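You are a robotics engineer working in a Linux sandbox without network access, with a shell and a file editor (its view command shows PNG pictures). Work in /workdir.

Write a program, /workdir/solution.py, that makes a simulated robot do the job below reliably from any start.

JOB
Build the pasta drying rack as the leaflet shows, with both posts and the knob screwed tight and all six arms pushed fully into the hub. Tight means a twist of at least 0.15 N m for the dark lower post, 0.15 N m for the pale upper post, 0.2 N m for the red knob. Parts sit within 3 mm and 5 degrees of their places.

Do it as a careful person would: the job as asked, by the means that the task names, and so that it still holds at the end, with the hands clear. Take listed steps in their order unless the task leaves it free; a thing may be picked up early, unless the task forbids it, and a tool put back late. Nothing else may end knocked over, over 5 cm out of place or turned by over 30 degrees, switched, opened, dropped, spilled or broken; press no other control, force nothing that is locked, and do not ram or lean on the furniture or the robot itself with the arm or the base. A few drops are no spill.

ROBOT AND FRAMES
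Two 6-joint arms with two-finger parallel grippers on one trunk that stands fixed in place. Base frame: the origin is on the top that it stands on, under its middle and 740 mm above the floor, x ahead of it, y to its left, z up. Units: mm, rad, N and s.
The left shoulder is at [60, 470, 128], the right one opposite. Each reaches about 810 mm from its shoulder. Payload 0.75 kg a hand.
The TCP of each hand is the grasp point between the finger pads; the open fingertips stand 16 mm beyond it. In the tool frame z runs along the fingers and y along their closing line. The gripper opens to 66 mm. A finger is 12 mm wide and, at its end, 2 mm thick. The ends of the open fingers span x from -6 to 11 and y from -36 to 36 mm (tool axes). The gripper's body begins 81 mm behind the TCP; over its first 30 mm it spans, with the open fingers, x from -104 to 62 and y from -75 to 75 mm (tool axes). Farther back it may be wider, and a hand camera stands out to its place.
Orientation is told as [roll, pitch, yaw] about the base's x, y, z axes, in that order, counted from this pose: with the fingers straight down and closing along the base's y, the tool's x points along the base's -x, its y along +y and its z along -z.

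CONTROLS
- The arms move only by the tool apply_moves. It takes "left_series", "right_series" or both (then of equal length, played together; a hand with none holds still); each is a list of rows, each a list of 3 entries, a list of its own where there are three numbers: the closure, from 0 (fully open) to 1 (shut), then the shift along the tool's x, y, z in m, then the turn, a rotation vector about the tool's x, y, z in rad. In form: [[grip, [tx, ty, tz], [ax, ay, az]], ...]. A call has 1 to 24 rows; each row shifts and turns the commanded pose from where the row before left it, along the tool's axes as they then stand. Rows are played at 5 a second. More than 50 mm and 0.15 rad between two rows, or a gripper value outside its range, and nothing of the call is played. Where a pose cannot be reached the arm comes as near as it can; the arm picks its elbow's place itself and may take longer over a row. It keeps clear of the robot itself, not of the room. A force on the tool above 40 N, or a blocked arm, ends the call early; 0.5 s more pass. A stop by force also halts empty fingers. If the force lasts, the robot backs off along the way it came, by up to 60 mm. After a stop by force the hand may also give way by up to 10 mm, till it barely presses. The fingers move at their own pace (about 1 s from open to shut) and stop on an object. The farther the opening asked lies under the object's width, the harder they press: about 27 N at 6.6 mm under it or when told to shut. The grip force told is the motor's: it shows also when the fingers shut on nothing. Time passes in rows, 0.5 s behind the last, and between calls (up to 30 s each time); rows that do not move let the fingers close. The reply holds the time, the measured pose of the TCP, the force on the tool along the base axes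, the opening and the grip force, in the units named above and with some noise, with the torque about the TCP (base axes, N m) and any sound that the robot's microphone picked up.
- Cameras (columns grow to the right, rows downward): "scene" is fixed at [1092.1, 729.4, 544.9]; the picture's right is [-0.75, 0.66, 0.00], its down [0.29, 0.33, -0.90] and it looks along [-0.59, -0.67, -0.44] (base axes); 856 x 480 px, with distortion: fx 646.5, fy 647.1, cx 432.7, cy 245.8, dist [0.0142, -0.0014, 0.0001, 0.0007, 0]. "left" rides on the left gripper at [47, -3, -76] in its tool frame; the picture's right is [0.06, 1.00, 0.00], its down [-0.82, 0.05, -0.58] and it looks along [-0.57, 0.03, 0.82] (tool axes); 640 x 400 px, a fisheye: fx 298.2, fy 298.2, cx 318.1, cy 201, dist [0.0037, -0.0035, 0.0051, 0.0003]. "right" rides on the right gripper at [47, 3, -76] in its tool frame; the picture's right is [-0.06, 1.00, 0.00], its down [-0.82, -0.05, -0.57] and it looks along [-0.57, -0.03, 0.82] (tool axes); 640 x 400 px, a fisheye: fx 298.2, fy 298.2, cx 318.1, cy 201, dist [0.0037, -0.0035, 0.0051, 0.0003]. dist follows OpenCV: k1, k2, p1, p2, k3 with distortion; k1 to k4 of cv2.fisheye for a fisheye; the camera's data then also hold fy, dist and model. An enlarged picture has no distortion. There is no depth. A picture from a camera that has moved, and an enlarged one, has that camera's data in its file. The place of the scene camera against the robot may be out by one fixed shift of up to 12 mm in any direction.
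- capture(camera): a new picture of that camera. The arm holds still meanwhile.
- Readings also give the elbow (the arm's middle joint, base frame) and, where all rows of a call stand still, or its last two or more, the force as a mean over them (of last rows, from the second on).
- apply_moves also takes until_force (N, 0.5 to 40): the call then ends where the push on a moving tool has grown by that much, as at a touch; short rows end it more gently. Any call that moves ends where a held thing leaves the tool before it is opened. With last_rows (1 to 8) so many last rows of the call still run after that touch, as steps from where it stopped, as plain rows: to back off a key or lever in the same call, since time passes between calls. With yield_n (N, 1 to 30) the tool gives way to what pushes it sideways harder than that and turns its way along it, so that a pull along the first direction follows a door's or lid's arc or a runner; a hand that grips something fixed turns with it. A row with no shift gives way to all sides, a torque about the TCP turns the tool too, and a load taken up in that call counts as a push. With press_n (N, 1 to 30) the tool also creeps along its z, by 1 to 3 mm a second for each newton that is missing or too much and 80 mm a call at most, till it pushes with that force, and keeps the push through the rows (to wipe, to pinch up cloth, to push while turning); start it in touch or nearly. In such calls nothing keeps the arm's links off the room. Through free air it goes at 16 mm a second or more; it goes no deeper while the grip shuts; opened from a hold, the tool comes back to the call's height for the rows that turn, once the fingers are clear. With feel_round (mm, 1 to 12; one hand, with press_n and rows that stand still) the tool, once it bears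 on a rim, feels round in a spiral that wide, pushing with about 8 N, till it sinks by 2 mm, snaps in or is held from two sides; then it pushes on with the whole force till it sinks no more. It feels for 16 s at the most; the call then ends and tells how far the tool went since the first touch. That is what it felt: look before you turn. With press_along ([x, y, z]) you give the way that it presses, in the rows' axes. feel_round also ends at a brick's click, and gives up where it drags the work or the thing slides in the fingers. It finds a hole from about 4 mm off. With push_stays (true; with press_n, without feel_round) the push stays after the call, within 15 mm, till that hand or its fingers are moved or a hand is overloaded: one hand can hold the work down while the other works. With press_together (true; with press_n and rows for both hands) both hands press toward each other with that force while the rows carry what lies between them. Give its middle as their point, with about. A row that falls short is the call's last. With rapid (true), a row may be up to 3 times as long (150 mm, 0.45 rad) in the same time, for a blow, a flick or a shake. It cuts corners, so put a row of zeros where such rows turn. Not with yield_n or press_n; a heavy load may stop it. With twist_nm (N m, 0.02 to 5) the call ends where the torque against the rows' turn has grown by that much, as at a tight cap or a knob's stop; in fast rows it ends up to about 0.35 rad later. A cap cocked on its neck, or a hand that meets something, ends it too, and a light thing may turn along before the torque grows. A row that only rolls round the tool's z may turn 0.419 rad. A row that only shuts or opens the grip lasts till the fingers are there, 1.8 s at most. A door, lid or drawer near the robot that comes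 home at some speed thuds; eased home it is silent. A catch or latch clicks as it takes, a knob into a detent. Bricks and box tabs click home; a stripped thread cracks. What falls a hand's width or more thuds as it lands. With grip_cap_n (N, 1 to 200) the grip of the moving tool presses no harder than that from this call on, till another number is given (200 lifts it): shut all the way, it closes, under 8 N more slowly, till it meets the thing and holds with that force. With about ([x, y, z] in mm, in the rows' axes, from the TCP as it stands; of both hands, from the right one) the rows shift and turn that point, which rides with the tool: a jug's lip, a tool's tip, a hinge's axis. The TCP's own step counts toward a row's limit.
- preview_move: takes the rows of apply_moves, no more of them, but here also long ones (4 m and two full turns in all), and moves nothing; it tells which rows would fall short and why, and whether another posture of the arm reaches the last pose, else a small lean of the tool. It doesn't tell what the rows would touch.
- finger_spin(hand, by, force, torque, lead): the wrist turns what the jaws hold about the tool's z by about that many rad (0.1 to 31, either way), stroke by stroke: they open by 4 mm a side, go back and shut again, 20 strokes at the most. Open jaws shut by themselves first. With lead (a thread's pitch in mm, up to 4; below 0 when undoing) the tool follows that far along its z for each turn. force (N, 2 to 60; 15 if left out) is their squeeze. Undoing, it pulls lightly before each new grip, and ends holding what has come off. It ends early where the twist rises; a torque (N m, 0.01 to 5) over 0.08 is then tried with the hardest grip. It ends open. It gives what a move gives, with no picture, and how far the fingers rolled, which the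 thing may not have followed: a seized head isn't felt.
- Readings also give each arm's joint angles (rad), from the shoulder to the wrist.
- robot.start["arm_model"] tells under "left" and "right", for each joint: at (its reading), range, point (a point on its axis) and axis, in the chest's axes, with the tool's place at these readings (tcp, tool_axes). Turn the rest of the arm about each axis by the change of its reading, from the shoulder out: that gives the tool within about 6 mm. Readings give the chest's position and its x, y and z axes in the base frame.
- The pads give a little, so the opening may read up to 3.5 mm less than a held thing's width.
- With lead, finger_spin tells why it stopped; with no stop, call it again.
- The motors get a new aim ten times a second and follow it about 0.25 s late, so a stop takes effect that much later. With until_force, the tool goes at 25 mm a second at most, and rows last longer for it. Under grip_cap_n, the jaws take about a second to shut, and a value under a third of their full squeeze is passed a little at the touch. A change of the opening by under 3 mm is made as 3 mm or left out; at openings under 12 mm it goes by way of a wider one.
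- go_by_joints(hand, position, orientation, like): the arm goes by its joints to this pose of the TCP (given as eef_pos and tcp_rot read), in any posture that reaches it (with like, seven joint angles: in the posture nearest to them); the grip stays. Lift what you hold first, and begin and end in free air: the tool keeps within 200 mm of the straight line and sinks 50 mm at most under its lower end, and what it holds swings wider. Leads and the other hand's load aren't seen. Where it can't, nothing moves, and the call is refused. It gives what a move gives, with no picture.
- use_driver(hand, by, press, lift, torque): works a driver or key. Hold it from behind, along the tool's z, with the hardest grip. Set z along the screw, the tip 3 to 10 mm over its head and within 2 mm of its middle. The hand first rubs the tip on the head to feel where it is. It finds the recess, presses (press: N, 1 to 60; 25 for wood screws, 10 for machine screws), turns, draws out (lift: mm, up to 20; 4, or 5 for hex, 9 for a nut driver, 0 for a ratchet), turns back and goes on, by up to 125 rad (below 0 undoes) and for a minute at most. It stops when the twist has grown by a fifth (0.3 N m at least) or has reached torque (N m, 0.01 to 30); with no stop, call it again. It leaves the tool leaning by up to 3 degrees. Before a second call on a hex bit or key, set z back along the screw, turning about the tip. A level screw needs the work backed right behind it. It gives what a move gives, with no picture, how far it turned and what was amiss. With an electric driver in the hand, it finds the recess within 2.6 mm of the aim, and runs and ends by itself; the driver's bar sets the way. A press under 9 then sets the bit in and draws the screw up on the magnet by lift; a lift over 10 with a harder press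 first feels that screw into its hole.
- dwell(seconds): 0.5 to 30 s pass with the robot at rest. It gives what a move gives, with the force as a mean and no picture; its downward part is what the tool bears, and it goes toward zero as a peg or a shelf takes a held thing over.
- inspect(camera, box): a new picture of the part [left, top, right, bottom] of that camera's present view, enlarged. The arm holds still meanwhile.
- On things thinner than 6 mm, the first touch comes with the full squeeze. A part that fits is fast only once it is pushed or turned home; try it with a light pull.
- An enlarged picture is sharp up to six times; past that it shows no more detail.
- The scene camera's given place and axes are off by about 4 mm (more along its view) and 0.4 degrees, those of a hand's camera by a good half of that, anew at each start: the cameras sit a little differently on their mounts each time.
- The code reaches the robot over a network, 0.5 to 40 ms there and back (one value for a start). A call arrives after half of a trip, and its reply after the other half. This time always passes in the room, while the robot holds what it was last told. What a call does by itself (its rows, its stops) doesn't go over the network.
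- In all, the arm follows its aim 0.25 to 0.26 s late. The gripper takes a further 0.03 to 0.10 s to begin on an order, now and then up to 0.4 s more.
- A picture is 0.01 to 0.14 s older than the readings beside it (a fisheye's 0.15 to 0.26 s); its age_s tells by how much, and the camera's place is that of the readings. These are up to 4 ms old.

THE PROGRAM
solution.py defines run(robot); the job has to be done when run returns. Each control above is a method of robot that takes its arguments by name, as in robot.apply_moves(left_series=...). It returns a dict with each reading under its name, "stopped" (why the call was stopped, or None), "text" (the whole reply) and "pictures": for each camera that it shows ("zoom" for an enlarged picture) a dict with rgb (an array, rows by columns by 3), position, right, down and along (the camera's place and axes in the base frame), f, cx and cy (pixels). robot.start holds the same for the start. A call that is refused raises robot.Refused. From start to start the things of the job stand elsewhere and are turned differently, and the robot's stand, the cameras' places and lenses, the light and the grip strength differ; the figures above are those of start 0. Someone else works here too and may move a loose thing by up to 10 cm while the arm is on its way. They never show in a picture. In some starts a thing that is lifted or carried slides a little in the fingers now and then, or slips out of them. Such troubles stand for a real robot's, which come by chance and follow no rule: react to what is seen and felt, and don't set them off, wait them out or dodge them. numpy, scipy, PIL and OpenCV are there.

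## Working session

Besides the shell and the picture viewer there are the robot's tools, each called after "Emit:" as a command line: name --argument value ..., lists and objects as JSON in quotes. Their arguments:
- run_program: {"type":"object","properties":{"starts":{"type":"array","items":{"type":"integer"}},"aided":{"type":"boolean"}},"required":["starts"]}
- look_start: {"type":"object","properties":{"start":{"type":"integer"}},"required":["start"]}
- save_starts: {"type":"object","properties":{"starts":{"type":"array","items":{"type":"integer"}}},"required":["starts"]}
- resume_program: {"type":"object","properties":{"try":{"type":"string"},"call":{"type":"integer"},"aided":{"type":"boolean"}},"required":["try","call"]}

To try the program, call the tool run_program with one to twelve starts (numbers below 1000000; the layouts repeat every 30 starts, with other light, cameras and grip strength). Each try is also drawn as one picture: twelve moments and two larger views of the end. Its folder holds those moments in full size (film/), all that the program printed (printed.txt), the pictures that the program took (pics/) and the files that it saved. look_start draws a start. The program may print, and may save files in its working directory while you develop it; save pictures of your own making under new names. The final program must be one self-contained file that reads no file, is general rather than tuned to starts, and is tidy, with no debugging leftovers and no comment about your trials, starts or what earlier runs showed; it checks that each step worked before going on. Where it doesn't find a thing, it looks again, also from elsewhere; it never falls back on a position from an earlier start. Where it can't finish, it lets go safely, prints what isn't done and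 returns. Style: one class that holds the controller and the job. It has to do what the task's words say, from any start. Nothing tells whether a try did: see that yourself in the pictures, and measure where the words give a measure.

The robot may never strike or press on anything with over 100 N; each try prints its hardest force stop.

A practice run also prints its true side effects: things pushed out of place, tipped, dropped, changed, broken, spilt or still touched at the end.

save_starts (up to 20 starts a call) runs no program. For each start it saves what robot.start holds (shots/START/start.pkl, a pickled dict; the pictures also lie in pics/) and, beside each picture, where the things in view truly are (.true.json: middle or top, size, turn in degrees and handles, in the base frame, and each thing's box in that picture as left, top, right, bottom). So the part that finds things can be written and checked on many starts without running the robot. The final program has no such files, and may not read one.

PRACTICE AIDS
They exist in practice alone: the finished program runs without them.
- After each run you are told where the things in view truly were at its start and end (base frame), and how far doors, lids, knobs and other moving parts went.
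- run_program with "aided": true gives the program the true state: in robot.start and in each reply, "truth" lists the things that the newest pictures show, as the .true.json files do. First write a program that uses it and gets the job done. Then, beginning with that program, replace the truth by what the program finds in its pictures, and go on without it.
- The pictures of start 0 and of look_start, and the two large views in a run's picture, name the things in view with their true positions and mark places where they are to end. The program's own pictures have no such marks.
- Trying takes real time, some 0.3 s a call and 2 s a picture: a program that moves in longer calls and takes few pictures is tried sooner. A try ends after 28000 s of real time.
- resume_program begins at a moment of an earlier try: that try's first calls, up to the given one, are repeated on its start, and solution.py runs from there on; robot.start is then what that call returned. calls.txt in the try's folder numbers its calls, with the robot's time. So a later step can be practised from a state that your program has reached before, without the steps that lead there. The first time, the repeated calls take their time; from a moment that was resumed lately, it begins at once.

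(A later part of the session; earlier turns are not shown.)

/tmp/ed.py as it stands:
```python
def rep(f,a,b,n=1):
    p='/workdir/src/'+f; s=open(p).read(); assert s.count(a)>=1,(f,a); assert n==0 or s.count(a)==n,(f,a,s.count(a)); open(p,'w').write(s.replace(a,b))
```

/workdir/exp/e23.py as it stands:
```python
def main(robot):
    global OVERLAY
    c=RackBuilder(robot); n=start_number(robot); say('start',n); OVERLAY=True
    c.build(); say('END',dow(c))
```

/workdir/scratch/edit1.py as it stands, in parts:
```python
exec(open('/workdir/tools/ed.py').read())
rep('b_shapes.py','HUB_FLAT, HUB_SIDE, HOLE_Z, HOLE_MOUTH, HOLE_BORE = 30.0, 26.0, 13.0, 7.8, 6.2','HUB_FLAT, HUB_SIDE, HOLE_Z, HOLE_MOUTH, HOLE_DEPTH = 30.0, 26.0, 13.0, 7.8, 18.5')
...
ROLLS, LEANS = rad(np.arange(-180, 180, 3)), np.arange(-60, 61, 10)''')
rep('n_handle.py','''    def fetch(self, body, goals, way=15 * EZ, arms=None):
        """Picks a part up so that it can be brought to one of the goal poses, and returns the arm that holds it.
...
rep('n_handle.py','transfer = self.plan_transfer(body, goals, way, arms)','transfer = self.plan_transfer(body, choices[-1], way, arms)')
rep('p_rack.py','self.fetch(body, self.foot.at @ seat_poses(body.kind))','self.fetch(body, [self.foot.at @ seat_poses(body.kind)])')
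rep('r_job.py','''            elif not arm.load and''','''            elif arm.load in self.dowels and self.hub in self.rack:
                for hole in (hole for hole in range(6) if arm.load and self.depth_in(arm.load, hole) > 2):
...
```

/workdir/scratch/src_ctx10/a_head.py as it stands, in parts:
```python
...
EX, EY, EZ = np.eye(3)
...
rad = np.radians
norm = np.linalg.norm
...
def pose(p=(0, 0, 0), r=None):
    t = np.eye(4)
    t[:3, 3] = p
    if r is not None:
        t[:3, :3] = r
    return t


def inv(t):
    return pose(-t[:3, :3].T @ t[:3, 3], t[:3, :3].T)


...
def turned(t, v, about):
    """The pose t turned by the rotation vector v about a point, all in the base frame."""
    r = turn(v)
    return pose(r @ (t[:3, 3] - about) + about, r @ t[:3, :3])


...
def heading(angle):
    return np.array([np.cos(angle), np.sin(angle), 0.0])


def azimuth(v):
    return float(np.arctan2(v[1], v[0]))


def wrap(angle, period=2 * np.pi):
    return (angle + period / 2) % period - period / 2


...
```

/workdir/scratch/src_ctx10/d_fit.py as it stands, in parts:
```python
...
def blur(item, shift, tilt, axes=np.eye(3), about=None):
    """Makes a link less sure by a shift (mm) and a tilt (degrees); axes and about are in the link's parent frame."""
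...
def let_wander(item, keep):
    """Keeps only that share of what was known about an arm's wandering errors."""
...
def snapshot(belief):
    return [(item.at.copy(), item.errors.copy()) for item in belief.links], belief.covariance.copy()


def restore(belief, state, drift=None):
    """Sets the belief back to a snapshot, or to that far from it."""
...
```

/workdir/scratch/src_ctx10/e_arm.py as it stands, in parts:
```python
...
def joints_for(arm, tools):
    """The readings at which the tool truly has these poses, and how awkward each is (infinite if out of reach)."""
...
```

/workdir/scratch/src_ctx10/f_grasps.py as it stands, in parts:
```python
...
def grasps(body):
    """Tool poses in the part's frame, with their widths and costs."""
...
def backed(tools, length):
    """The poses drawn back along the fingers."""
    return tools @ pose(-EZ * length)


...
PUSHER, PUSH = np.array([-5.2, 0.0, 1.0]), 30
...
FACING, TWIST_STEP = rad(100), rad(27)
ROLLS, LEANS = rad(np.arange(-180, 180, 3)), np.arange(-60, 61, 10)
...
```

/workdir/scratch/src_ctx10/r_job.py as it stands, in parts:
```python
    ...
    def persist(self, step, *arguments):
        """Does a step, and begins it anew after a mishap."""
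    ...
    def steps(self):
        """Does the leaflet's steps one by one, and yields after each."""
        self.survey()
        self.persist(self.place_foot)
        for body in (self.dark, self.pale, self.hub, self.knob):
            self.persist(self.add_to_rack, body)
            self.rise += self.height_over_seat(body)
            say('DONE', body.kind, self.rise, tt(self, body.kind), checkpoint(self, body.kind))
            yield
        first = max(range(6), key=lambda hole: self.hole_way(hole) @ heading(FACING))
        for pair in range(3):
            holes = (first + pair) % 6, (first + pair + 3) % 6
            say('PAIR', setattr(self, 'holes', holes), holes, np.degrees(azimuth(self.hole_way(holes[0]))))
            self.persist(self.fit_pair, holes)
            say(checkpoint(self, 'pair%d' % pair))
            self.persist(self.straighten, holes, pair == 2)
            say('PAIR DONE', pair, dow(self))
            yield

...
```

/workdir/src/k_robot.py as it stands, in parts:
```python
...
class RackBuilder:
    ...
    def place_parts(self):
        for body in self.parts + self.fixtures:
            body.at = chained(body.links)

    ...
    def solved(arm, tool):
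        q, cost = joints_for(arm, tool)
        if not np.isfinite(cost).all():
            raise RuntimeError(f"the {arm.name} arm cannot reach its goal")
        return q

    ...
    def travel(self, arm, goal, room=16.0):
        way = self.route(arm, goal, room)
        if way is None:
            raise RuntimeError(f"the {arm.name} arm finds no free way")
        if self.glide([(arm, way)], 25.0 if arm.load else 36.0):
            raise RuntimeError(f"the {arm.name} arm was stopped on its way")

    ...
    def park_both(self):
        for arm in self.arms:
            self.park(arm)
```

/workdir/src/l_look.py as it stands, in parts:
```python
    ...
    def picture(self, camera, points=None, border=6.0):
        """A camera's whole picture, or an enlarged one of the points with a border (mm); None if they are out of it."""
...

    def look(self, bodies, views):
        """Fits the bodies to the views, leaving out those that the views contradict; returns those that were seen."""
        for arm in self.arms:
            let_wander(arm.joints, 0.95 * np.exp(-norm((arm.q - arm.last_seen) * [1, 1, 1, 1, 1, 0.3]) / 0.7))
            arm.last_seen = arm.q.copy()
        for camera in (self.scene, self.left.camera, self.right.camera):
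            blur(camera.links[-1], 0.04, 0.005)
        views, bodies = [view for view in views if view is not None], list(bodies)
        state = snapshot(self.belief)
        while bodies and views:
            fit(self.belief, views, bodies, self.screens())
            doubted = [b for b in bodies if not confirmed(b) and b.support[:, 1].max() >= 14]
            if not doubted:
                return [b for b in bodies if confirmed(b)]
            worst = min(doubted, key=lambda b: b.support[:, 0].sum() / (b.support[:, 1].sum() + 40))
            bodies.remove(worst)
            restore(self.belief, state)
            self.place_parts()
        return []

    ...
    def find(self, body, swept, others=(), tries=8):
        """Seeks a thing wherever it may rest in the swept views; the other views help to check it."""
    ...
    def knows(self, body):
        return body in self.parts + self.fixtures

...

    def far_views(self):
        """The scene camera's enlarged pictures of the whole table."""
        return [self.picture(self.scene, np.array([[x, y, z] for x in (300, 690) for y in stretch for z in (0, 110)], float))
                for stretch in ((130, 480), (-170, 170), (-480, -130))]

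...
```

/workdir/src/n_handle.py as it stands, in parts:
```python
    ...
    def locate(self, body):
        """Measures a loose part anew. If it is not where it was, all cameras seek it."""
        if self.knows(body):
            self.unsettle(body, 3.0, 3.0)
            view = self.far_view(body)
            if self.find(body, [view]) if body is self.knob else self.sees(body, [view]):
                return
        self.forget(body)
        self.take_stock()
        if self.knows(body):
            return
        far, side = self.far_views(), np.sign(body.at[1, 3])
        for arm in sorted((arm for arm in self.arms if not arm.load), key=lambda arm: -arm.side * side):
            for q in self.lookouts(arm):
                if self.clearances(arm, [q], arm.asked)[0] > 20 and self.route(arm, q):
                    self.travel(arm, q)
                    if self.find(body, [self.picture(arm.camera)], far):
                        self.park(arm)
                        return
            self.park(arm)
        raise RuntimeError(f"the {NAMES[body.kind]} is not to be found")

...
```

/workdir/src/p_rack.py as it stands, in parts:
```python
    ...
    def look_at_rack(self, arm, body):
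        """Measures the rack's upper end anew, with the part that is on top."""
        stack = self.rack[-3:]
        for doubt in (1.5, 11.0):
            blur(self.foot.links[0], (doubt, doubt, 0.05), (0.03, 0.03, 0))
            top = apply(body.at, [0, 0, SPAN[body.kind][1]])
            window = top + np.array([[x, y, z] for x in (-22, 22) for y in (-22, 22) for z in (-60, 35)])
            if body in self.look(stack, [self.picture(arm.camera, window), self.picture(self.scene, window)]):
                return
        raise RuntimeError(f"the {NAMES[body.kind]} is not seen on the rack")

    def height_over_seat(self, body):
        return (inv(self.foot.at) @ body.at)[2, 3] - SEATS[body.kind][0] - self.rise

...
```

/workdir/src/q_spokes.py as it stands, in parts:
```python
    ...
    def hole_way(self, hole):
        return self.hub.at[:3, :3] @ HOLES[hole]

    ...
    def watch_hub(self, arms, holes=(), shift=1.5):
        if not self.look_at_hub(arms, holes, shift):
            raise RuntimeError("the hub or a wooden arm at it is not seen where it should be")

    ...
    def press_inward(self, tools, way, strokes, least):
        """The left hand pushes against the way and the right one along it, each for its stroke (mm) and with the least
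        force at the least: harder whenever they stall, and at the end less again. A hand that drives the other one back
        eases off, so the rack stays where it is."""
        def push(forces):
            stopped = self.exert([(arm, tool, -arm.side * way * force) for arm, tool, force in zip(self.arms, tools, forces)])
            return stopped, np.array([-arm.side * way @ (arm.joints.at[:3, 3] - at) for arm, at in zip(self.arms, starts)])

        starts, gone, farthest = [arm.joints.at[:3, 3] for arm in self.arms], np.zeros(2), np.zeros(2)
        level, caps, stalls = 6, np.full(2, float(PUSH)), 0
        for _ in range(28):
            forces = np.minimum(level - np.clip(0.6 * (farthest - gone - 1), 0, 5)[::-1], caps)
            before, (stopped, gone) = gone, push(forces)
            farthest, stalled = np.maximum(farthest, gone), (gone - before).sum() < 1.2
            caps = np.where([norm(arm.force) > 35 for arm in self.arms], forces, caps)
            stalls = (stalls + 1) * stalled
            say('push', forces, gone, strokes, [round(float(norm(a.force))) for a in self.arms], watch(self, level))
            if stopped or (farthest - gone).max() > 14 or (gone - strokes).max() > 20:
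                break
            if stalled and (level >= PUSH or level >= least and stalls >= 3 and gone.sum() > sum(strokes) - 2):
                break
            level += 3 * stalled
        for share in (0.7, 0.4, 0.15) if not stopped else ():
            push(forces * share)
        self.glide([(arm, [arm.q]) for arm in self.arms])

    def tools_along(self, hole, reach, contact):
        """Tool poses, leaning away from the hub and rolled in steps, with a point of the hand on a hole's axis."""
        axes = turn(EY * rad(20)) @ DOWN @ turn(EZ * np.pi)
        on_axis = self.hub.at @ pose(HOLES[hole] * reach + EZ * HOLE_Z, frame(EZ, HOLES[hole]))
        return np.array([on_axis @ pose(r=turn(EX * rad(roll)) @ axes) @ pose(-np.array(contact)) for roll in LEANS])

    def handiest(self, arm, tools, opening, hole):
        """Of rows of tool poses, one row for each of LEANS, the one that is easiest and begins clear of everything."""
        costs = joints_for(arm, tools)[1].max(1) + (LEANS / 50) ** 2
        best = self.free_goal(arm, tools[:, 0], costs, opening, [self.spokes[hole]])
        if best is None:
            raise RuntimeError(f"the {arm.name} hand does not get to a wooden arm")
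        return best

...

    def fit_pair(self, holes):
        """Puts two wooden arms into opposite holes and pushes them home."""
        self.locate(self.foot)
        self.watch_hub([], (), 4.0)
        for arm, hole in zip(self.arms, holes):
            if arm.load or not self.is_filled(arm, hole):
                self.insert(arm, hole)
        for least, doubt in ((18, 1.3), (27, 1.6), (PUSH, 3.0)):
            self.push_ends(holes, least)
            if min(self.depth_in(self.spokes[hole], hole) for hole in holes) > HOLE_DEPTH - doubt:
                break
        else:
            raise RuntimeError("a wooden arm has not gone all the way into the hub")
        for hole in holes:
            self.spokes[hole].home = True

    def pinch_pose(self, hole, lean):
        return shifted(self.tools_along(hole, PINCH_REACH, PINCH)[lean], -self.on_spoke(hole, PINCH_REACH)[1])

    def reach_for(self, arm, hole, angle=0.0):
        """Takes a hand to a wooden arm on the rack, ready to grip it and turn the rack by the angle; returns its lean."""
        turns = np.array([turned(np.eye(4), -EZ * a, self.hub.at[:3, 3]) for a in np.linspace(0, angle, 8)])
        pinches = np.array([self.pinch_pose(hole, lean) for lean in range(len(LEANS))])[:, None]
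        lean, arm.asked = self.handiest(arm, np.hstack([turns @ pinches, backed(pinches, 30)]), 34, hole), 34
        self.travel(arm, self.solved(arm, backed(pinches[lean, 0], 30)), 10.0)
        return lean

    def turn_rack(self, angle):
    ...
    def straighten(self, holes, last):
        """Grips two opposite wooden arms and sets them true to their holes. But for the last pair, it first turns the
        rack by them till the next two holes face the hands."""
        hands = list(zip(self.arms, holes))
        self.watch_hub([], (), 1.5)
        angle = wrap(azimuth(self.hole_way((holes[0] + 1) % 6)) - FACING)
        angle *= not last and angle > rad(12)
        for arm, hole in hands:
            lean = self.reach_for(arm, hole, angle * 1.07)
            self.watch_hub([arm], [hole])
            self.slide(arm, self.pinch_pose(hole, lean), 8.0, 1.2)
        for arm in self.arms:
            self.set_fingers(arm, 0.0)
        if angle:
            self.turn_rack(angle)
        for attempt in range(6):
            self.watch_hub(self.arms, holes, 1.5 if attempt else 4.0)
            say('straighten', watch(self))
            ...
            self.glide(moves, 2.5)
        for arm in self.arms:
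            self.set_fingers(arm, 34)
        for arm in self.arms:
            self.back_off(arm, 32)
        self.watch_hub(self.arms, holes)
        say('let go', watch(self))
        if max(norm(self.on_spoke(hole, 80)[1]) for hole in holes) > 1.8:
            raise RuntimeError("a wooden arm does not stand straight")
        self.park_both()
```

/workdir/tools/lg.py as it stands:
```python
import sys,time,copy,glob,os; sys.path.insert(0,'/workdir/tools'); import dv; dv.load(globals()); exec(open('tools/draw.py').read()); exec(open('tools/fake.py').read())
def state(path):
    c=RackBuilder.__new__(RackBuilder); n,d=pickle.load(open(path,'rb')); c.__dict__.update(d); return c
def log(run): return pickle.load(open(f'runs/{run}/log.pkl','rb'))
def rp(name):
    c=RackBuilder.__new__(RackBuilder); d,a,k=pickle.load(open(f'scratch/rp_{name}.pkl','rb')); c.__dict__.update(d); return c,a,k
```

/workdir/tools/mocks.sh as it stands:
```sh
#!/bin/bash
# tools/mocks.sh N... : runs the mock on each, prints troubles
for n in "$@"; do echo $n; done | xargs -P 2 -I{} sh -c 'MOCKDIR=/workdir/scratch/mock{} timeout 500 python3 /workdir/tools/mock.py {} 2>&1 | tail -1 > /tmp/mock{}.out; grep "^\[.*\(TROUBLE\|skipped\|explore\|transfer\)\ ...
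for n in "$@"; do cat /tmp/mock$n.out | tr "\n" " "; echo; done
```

```bash
cd /workdir; cat > /tmp/p2.py <<'E'
exec(open('/workdir/tools/ed.py').read())
rep('l_look.py','''    def look(self, bodies, views):
        """Fits the bodies to the views, leaving out those that the views contradict; returns those that were seen."""
        for arm in self.arms:
            let_wander(arm.joints, 0.95 * np.exp(-norm((arm.q - arm.last_seen) * [1, 1, 1, 1, 1, 0.3]) / 0.7))
            arm.last_seen = arm.q.copy()
        for camera in (self.scene, self.left.camera, self.right.camera):
            blur(camera.links[-1], 0.04, 0.005)
        views, bodies = [view for view in views if view is not None], list(bodies)
        state = snapshot(self.belief)
''','''    def belief_now(self):
        """Allows for what the arms' errors may have become since the last look; returns the belief's state then."""
        for arm in self.arms:
            let_wander(arm.joints, 0.95 * np.exp(-norm((arm.q - arm.last_seen) * [1, 1, 1, 1, 1, 0.3]) / 0.7))
            arm.last_seen = arm.q.copy()
        for camera in (self.scene, self.left.camera, self.right.camera):
            blur(camera.links[-1], 0.04, 0.005)
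        return snapshot(self.belief)

    def go_back_to(self, state):
        restore(self.belief, state)
        self.place_parts()

    def look(self, bodies, views):
        """Fits the bodies to the views, leaving out those that the views contradict; returns those that were seen."""
        views, bodies, state = [view for view in views if view is not None], list(bodies), self.belief_now()
''')
rep('l_look.py','''            bodies.remove(worst)
            restore(self.belief, state)
            self.place_parts()
''','''            bodies.remove(worst)
            self.go_back_to(state)
''')
rep('l_look.py','''            restore(self.belief, state)
            self.place_parts()
        if best[1]''','''            self.go_back_to(state)
        if best[1]''')
rep('p_rack.py','''        """Measures the rack's upper end anew, with the part that is on top."""
        stack = self.rack[-3:]
        for doubt in (1.5, 11.0):
            blur(self.foot.links[0], (doubt, doubt, 0.05), (0.03, 0.03, 0))
''','''        """Measures the rack's upper end anew, with the part that is on top. The rack may have slid and turned."""
        stack, state = self.rack[-3:], self.belief_now()
        for doubt, share in ((1.5, 0.5), (11.0, 0.5), (5.0, 0.0)):
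            blur(self.foot.links[0], (doubt, doubt, 0.05), (0.03, 0.03, 0))
            if self.hub in stack:
                blur(self.hub.links[-1], 0.02, (0, 0, 2 * doubt))
''')
rep('p_rack.py','''            if body in self.look(stack, [self.picture(arm.camera, window), self.picture(self.scene, window)]):
                return
''','''            if (body in self.look(stack, [self.picture(arm.camera, window), self.picture(self.scene, window)])
                    and all(good >= share * shown for good, shown in body.support) and self.height_over_seat(body) > -1.0):
                return
            self.go_back_to(state)
''')
rep('q_spokes.py','norm(arm.force) > 35','norm(arm.force) > 33')
rep('l_look.py','''    def far_views(self):
        """The scene camera's enlarged pictures of the whole table."""
        return [self.picture(self.scene, np.array([[x, y, z] for x in (300, 690) for y in stretch for z in (0, 110)], float))
''','''    def far_views(self, depth=(300, 690)):
        """The scene camera's enlarged pictures of the table's whole width, between two values of x."""
        return [self.picture(self.scene, np.array([[x, y, z] for x in depth for y in stretch for z in (0, 110)], float))
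''')
rep('n_handle.py','''        if self.knows(body):
            return
        far, side = self.far_views(), np.sign(body.at[1, 3])
''','''        if self.knows(body):
            return
        far, side = self.far_views() + self.far_views((150, 360)), np.sign(body.at[1, 3])
        if self.find(body, far, tries=16):
            return
''')
# turning the rack in stages
rep('q_spokes.py','''    def reach_for(self, arm, hole, angle=0.0):
        """Takes a hand to a wooden arm on the rack, ready to grip it and turn the rack by the angle; returns its lean."""
        turns = np.array([turned(np.eye(4), -EZ * a, self.hub.at[:3, 3]) for a in np.linspace(0, angle, 8)])
        pinches = np.array([self.pinch_pose(hole, lean) for lean in range(len(LEANS))])[:, None]
        lean, arm.asked = self.handiest(arm, np.hstack([turns @ pinches, backed(pinches, 30)]), 34, hole), 34
        self.travel(arm, self.solved(arm, backed(pinches[lean, 0], 30)), 10.0)
        return lean
''','''    def pinch_ways(self, hole, angle):
        """For each of LEANS, the tool poses that grip a wooden arm and turn the rack by the angle, and the one before."""
        turns = np.array([turned(np.eye(4), -EZ * a, self.hub.at[:3, 3]) for a in np.linspace(0, 1.07 * angle, 8)])
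        pinches = np.array([self.pinch_pose(hole, lean) for lean in range(len(LEANS))])[:, None]
        return np.hstack([turns @ pinches, backed(pinches, 30)])

    def reach_for(self, arm, hole, angle=0.0):
        """Takes a hand to a wooden arm on the rack, ready to grip it and turn the rack by the angle; returns its lean."""
        ways = self.pinch_ways(hole, angle)
        lean, arm.asked = self.handiest(arm, ways, 34, hole), 34
        self.travel(arm, self.solved(arm, ways[lean, -1]), 10.0)
        return lean
''')
rep('q_spokes.py','''        angle = wrap(azimuth(self.hole_way((holes[0] + 1) % 6)) - FACING)
        angle *= not last and angle > rad(12)
        for arm, hole in hands:
            lean = self.reach_for(arm, hole, angle * 1.07)
''','''        wanted = wrap(azimuth(self.hole_way((holes[0] + 1) % 6)) - FACING)
        angle = wanted = wanted * (not last and wanted > rad(12))
        while angle > rad(10) and any(np.isinf(joints_for(arm, self.pinch_ways(hole, angle))[1].max(1).min()) for arm, hole in hands):
            angle *= 0.7
        for arm, hole in hands:
            lean = self.reach_for(arm, hole, angle)
''')
rep('q_spokes.py','''            raise RuntimeError("a wooden arm does not stand straight")
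        self.park_both()''','''            raise RuntimeError("a wooden arm does not stand straight")
        self.park_both()
        if wanted - angle > rad(25) and angle > rad(10):
            self.straighten(holes, last)''')
rep('q_spokes.py','''    def fit_pair(self, holes):''','''    def facing_hole(self):
        """The hole that faces the left hand best."""
        self.locate(self.foot)
        self.watch_hub([], (), 4.0)
        return max(range(6), key=lambda hole: self.hole_way(hole) @ heading(FACING))

    def fit_pair(self, holes):''')
rep('r_job.py','first = max(range(6), key=lambda hole: self.hole_way(hole) @ heading(FACING))','first = self.persist(self.facing_hole)')
E
python3 /tmp/p2.py; sed -n 1,110p src/d_fit.py
```

```text
# ---------------------------------------------------------------- what is known, and how surely

def make_belief():
    """A Kalman filter over links. A link is a pose (six unknowns, along its own axes) or an arm (twelve: a lasting
    and a wandering error of each joint's reading). Cameras and parts are placed by chains of links."""
    return Record(links=[], covariance=np.zeros((0, 0)))


def link(at, belief=None, arm=None):
    item = Record(at=at.copy(), belief=belief, arm=arm, errors=np.zeros(12))
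    if belief is not None:
        first, size = len(belief.covariance), 12 if arm else 6
        item.index = slice(first, first + size)
        belief.links.append(item)
        belief.covariance = np.pad(belief.covariance, (0, size))
    return item


def chained(links):
    t = np.eye(4)
    for item in links:
        t = t @ item.at
    return t


def blur(item, shift, tilt, axes=np.eye(3), about=None):
    """Makes a link less sure by a shift (mm) and a tilt (degrees); axes and about are in the link's parent frame."""
    r = item.at[:3, :3].T @ axes
    lever = np.zeros(3) if about is None else -apply(inv(item.at), about)
    turns = r * rad(tilt)
    factor = np.block([[r * shift, np.cross(turns.T, lever).T], [np.zeros((3, 3)), turns]])
    item.belief.covariance[item.index, item.index] += factor @ factor.T


def reset(item, at):
    """Gives a link a new pose, and drops all that was known of it."""
    item.at = at.copy()
    item.belief.covariance[item.index] = 0
    item.belief.covariance[:, item.index] = 0


def place_tool(item):
    item.at = forward(item.arm, item.arm.q + item.errors[:6] + item.errors[6:])


def let_wander(item, keep):
    """Keeps only that share of what was known about an arm's wandering errors."""
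    part, covariance = slice(item.index.start + 6, item.index.stop), item.belief.covariance
    item.errors[6:] *= keep
    covariance[part] *= keep
    covariance[:, part] *= keep
    covariance[part, part] += np.diag((1 - keep ** 2) * JOINT_WANDER ** 2)
    place_tool(item)


def snapshot(belief):
    return [(item.at.copy(), item.errors.copy()) for item in belief.links], belief.covariance.copy()


def restore(belief, state, drift=None):
    """Sets the belief back to a snapshot, or to that far from it."""
    belief.covariance = state[1].copy()
    for item, (at, errors) in zip(belief.links, state[0]):
        d = np.zeros(12) if drift is None else drift[item.index]
        if item.arm:
            item.errors = errors + d
            place_tool(item)
        else:
            item.at = at @ pose(d[:3], turn(d[3:6]))


def sensitivity(belief, links, points, directions):
    """How far points that ride on a chain of links move along the directions, for each unknown."""
    rows, t = np.zeros((len(points), len(belief.covariance))), np.eye(4)
    for item in links:
        t = t @ item.at
        if item.belief is belief:
            twist = np.hstack([directions, np.cross(points - t[:3, 3], directions)])
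            if item.arm:
                rows[:, item.index] = np.tile(twist @ jacobian(item.arm, item.arm.q + item.errors[:6]), 2)
            else:
                rows[:, item.index] = (twist.reshape(-1, 2, 3) @ t[:3, :3]).reshape(-1, 6)
    return rows


def spread(belief, links, others, point, directions=np.eye(3)):
    """The largest standard deviation (mm) of a point on one chain of links against another chain."""
    points = np.tile(point, (len(directions), 1))
    rows = sensitivity(belief, links, points, directions) - sensitivity(belief, others, points, directions)
    return float(np.sqrt(max(np.linalg.eigvalsh(rows @ belief.covariance @ rows.T)[-1], 0.0)))


# ---------------------------------------------------------------- fitting outlines to pictures

def visible_outline(view, body, bodies, spacing=5.0):
    camera = chained(view.links)
    eye = camera[:3, 3]
    if unit(middle(body) - eye) @ camera[:3, 2] < 0.1:
        return None
    scale = view.focal[0] / max(norm(middle(body) - eye), 40.0)
    edge = outline(body.kind, apply(inv(body.at), eye), max(spacing / scale, bound(body.kind) / 45))
    world = apply(body.at, edge.point)
    pixel = project(view, camera, world)
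    keep = in_picture(view, pixel, 4) & (unit(world - eye) @ camera[:3, 2] > 0.3)
    bodies = [] if body.kind == "finger" else bodies
    keep[keep] = ~hidden(world[keep], eye, bodies)
    if keep.sum() < 6:
        return None
    world, pixel = world[keep], pixel[keep]
```

```bash
cd /workdir; cat > scratch/feas.py <<'E'
exec(open('tools/lg.py').read())
def say(*a): pass
c=state('runs/027_start13/state_pair0.pkl'); holes=c.holes; f0=c.foot.links[0].at.copy(); print(f0[:3,3],[np.degrees(a.joints.errors[:6]) for a in c.arms])
c.left.leaflet=c.right.leaflet=None
holds=[inv(p) for p,w,k in grasps(c.dowels[0])] if 0 else None
for x in range(340,541,25):
    row=[]
    for y in range(-150,151,25):
        c.foot.links[0].at=pose([x,y,f0[2,3]],f0[:3,:3]); c.place_parts(); s=''
        for arm,hole in zip(c.arms,holes):
            turn60=np.isfinite(joints_for(arm,c.pinch_ways(hole,rad(62)))[1].max(1)).sum()
            push=np.isfinite(joints_for(arm,np.stack([c.tools_along(hole, r, PUSHER) for r in (186, 140)], 1))[1].max(1)).sum()
            s+='%x%x'%(turn60,push)
        row.append(s)
    print(x,' '.join(row))
E
python3 scratch/feas.py
```

```text
[443.14  85.52  -1.92] [array([ 0.06,  0.08, -0.02,  0.31, -0.06, -2.26]), array([ 0.38,  0.32, -0.39, -0.81, -0.9 , -1.67])]
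340 2d9a 2daa 2daa 3daa 3daa 4dab 4dab 5dab 5d8b 5d5a 6d29 6d18 6d07
365 2a99 1d99 2daa 2daa 3daa 3daa 4d9b 4d9a 4d8a 5d49 5d28 6d07 6c07
390 1889 2a89 1d89 2d99 2d99 3d99 3d89 3d8a 4d69 4d38 5d17 5c07 5c06
415 0789 1889 2a89 1c89 2d99 2d89 2d88 3d78 3d58 3c27 4c07 4c06 4c05
440 0688 0788 1878 0978 1b78 1c78 2c77 2c77 2c37 3c17 3c06 3b05 4a05
465 0578 0678 0778 1868 0967 1a77 1b66 1b66 2b25 2b06 2b05 3a05 3a04
490 0578 0667 0667 0767 0856 0956 0966 1a35 1a05 1a05 2b05 2904 2904
515 0468 0566 0656 0656 0756 0755 0855 0915 0904 0a05 1904 1904 1903
540 0357 0457 0555 0555 0645 0745 0754 0804 0804 0804 0804 0803 0803
```

```bash
cd /workdir; python3 - <<'E'
exec(open('/workdir/tools/ed.py').read())
rep('q_spokes.py','angle *= 0.7','angle *= 0.85')
E
python3 tools/build.py exp/e23.py; cat tools/mock.py | head -70; time tools/mocks.sh 13 4
```

```text
# kinematic smoke test: python3 tools/mock.py N [func]   (solution.py must be built)
import sys,os,pickle,time
MD=os.environ.get('MOCKDIR','/workdir/scratch/mock'); os.makedirs(MD,exist_ok=True); os.chdir(MD)
exec(compile(open('/workdir/solution.py').read(),'/workdir/solution.py','exec'))
if 'truth_bodies' not in globals(): exec(open('/workdir/tools/draw.py').read())
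exec(open('/workdir/tools/fake.py').read())
n=int(sys.argv[1]); C,T=fake(n%100); add_loose(C,T,n//100); C.foot.links[0].at[:3,:3]=np.eye(3); C.place_parts(); C.rack=[C.foot]
for b in C.parts:
    if b.kind=='hub' or b.kind=='foot': pass
class Mock:
    Refused=KeyError
    def __init__(s): s.start=C.robot.start; s.cmd={a.name:a.q+SAG for a in C.arms}; s.q={a.name:a.q.copy() for a in C.arms}; s.op={a.name:66.0 for a in C.arms}; s.t=0; s.n=0; s.width=30
    def reply(s):
        r={'stopped':None,'text':''}; s.n+=1
        for a in C.arms:
            q=s.q[a.name]; t=forward(a,q); k=a.name+'_'
            r.update({k+'eef_pos':t[:3,3],k+'tcp_rot':Rotation.from_matrix(t[:3,:3]@DOWN).as_euler('xyz'),k+'joint angles':np.insert(q*a.sign,2,0),k+'ft_force':[0,0,0],k+'torque':[0,0,0],k+'opening':s.op[a.name],k+'grasp_force':0})
        return r
    def apply_moves(s,left_series=None,right_series=None,**kw):
        for a,rows in zip(C.arms,(left_series,right_series)):
            if rows:
                assert len(rows)<=24; t=forward(a,s.cmd[a.name])
                for g,d,v in rows:
                    assert 0<=g<=1 and norm(d)<=.05 and norm(v)<=.15,(d,v); t=t@pose(np.array(d)*1000,turn(v)); g0=inverse(a,t)[0]-SAG; s.q[a.name]=np.clip(s.q[a.name],g0-FRICTION_BAND,g0+FRICTION_BAND)
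                q=inverse(a,t)[0]; assert norm(forward(a,q)-t)<.01,'unreachable'; s.cmd[a.name]=q; s.op[a.name]=66*(1-g) if g<1 else s.width-1
        s.t+=.5+.2*len(left_series or right_series); return s.reply()
    def dwell(s,**k): return s.reply()
    def capture(s,**k): return s.reply()
M=Mock(); C.robot=M
for a in C.arms: a.aim=a.q+SAG
RackBuilder.survey=lambda s:None; RackBuilder.picture=lambda s,*a,**k:None
RackBuilder.look=lambda s,b,v:(s.place_parts(),list(b))[1]
RackBuilder.find=lambda s,b,*a,**k:(s.knows(b) or s.remember(b),True)[1]
_g=RackBuilder.grip
def grip(s,b,g): M.width=g.width; return _g(s,b,g)
RackBuilder.grip=grip
_t=RackBuilder.turn_once
def turn_once(s,a,tools,w,p):
    M.width=w; _t(s,a,tools,w,p); b=s.rack[-1]; b.links[-1].at[2,3]-=min(PITCH*(len(tools)-1)/STEPS,max(0,s.height_over_seat(b)-.3)); s.place_parts()
RackBuilder.turn_once=turn_once
_e=RackBuilder.exert
def exert(s,eff):
    for a,tool,f in eff:
        for h,d in s.spokes.items():
            if s.hole_way(h)@f<-.9*norm(f) and s.tip_in_hole(d,h)[2]<18.5: d.links[-1].at[:3,3]-=HOLES[h]*min(3,18.51-s.tip_in_hole(d,h)[2])
    return _e(s,[(a,t,f*.02) for a,t,f in eff])
RackBuilder.exert=exert
_d=RackBuilder.try_depth
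def try_depth(s,a,h,d,r,w=0):
    M.width=12; a.load.tw=getattr(a.load,'tw',0); now=s.depth_in(a.load,h); need=(0,0,5,0,1,0)[h]
    return _d(s,a,h,(max(now,6.3) if now>4 else d) if a.load.tw>=need else d,r,w)
_w=RackBuilder.twist
def twist(s,a,h,r): a.load.tw+=1; return _w(s,a,h,r)
RackBuilder.try_depth=try_depth; RackBuilder.twist=twist; dow=lambda c:''
checkpoint=lambda *a:None; tt=lambda *a:[]
_R=RackBuilder; t0=time.time()
class Fac:
    def __call__(s,r): return C
    def __getattr__(s,k): return getattr(_R,k)
RackBuilder=Fac(); run(M); print(n,'sim',round(M.t),'calls',M.n,'real',round(time.time()-t0))
if len(sys.argv)>2: exec(open('/workdir/'+sys.argv[2]).read())
13 sim 79 calls 28 real 4 AttributeError: 'types.SimpleNamespace' object has no attribute 'support'; 
4 sim 79 calls 31 real 4 AttributeError: 'types.SimpleNamespace' object has no attribute 'support'; 
real	0m4.936s
user	0m8.562s
sys	0m0.409s
```

```bash
cd /workdir; python3 - <<'E'
p='tools/mock.py'; s=open(p).read()
s=s.replace("RackBuilder.look=lambda s,b,v:(s.place_parts(),list(b))[1]","RackBuilder.look=lambda s,b,v:(s.place_parts(),[setattr(x,'support',np.array([[50,50]])) for x in b],list(b))[2]")
open(p,'w').write(s)
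E
time tools/mocks.sh 13 4 0 7
```

```text
13 sim 1420 calls 499 real 29 [167] transfer ('left', np.float64(1.1), 135, array([361.24, 212.08,  17.  ]), array([-0.68, -0.73,  0.  ])); 
4 sim 1407 calls 496 real 21 
0 sim 1393 calls 490 real 25 [28] explore right 1 0.1s; 
7 sim 1370 calls 457 real 25 [30] explore left 2 0.3s;[61] explore left 2 0.2s;[79] explore left 2 0.7s;[118] explore left 2 0.3s; 
real	0m55.965s
user	1m39.849s
sys	0m1.398s
```

```bash
cd /workdir; cp solution.py scratch/sol_028.py
```

```text
(no output)
```

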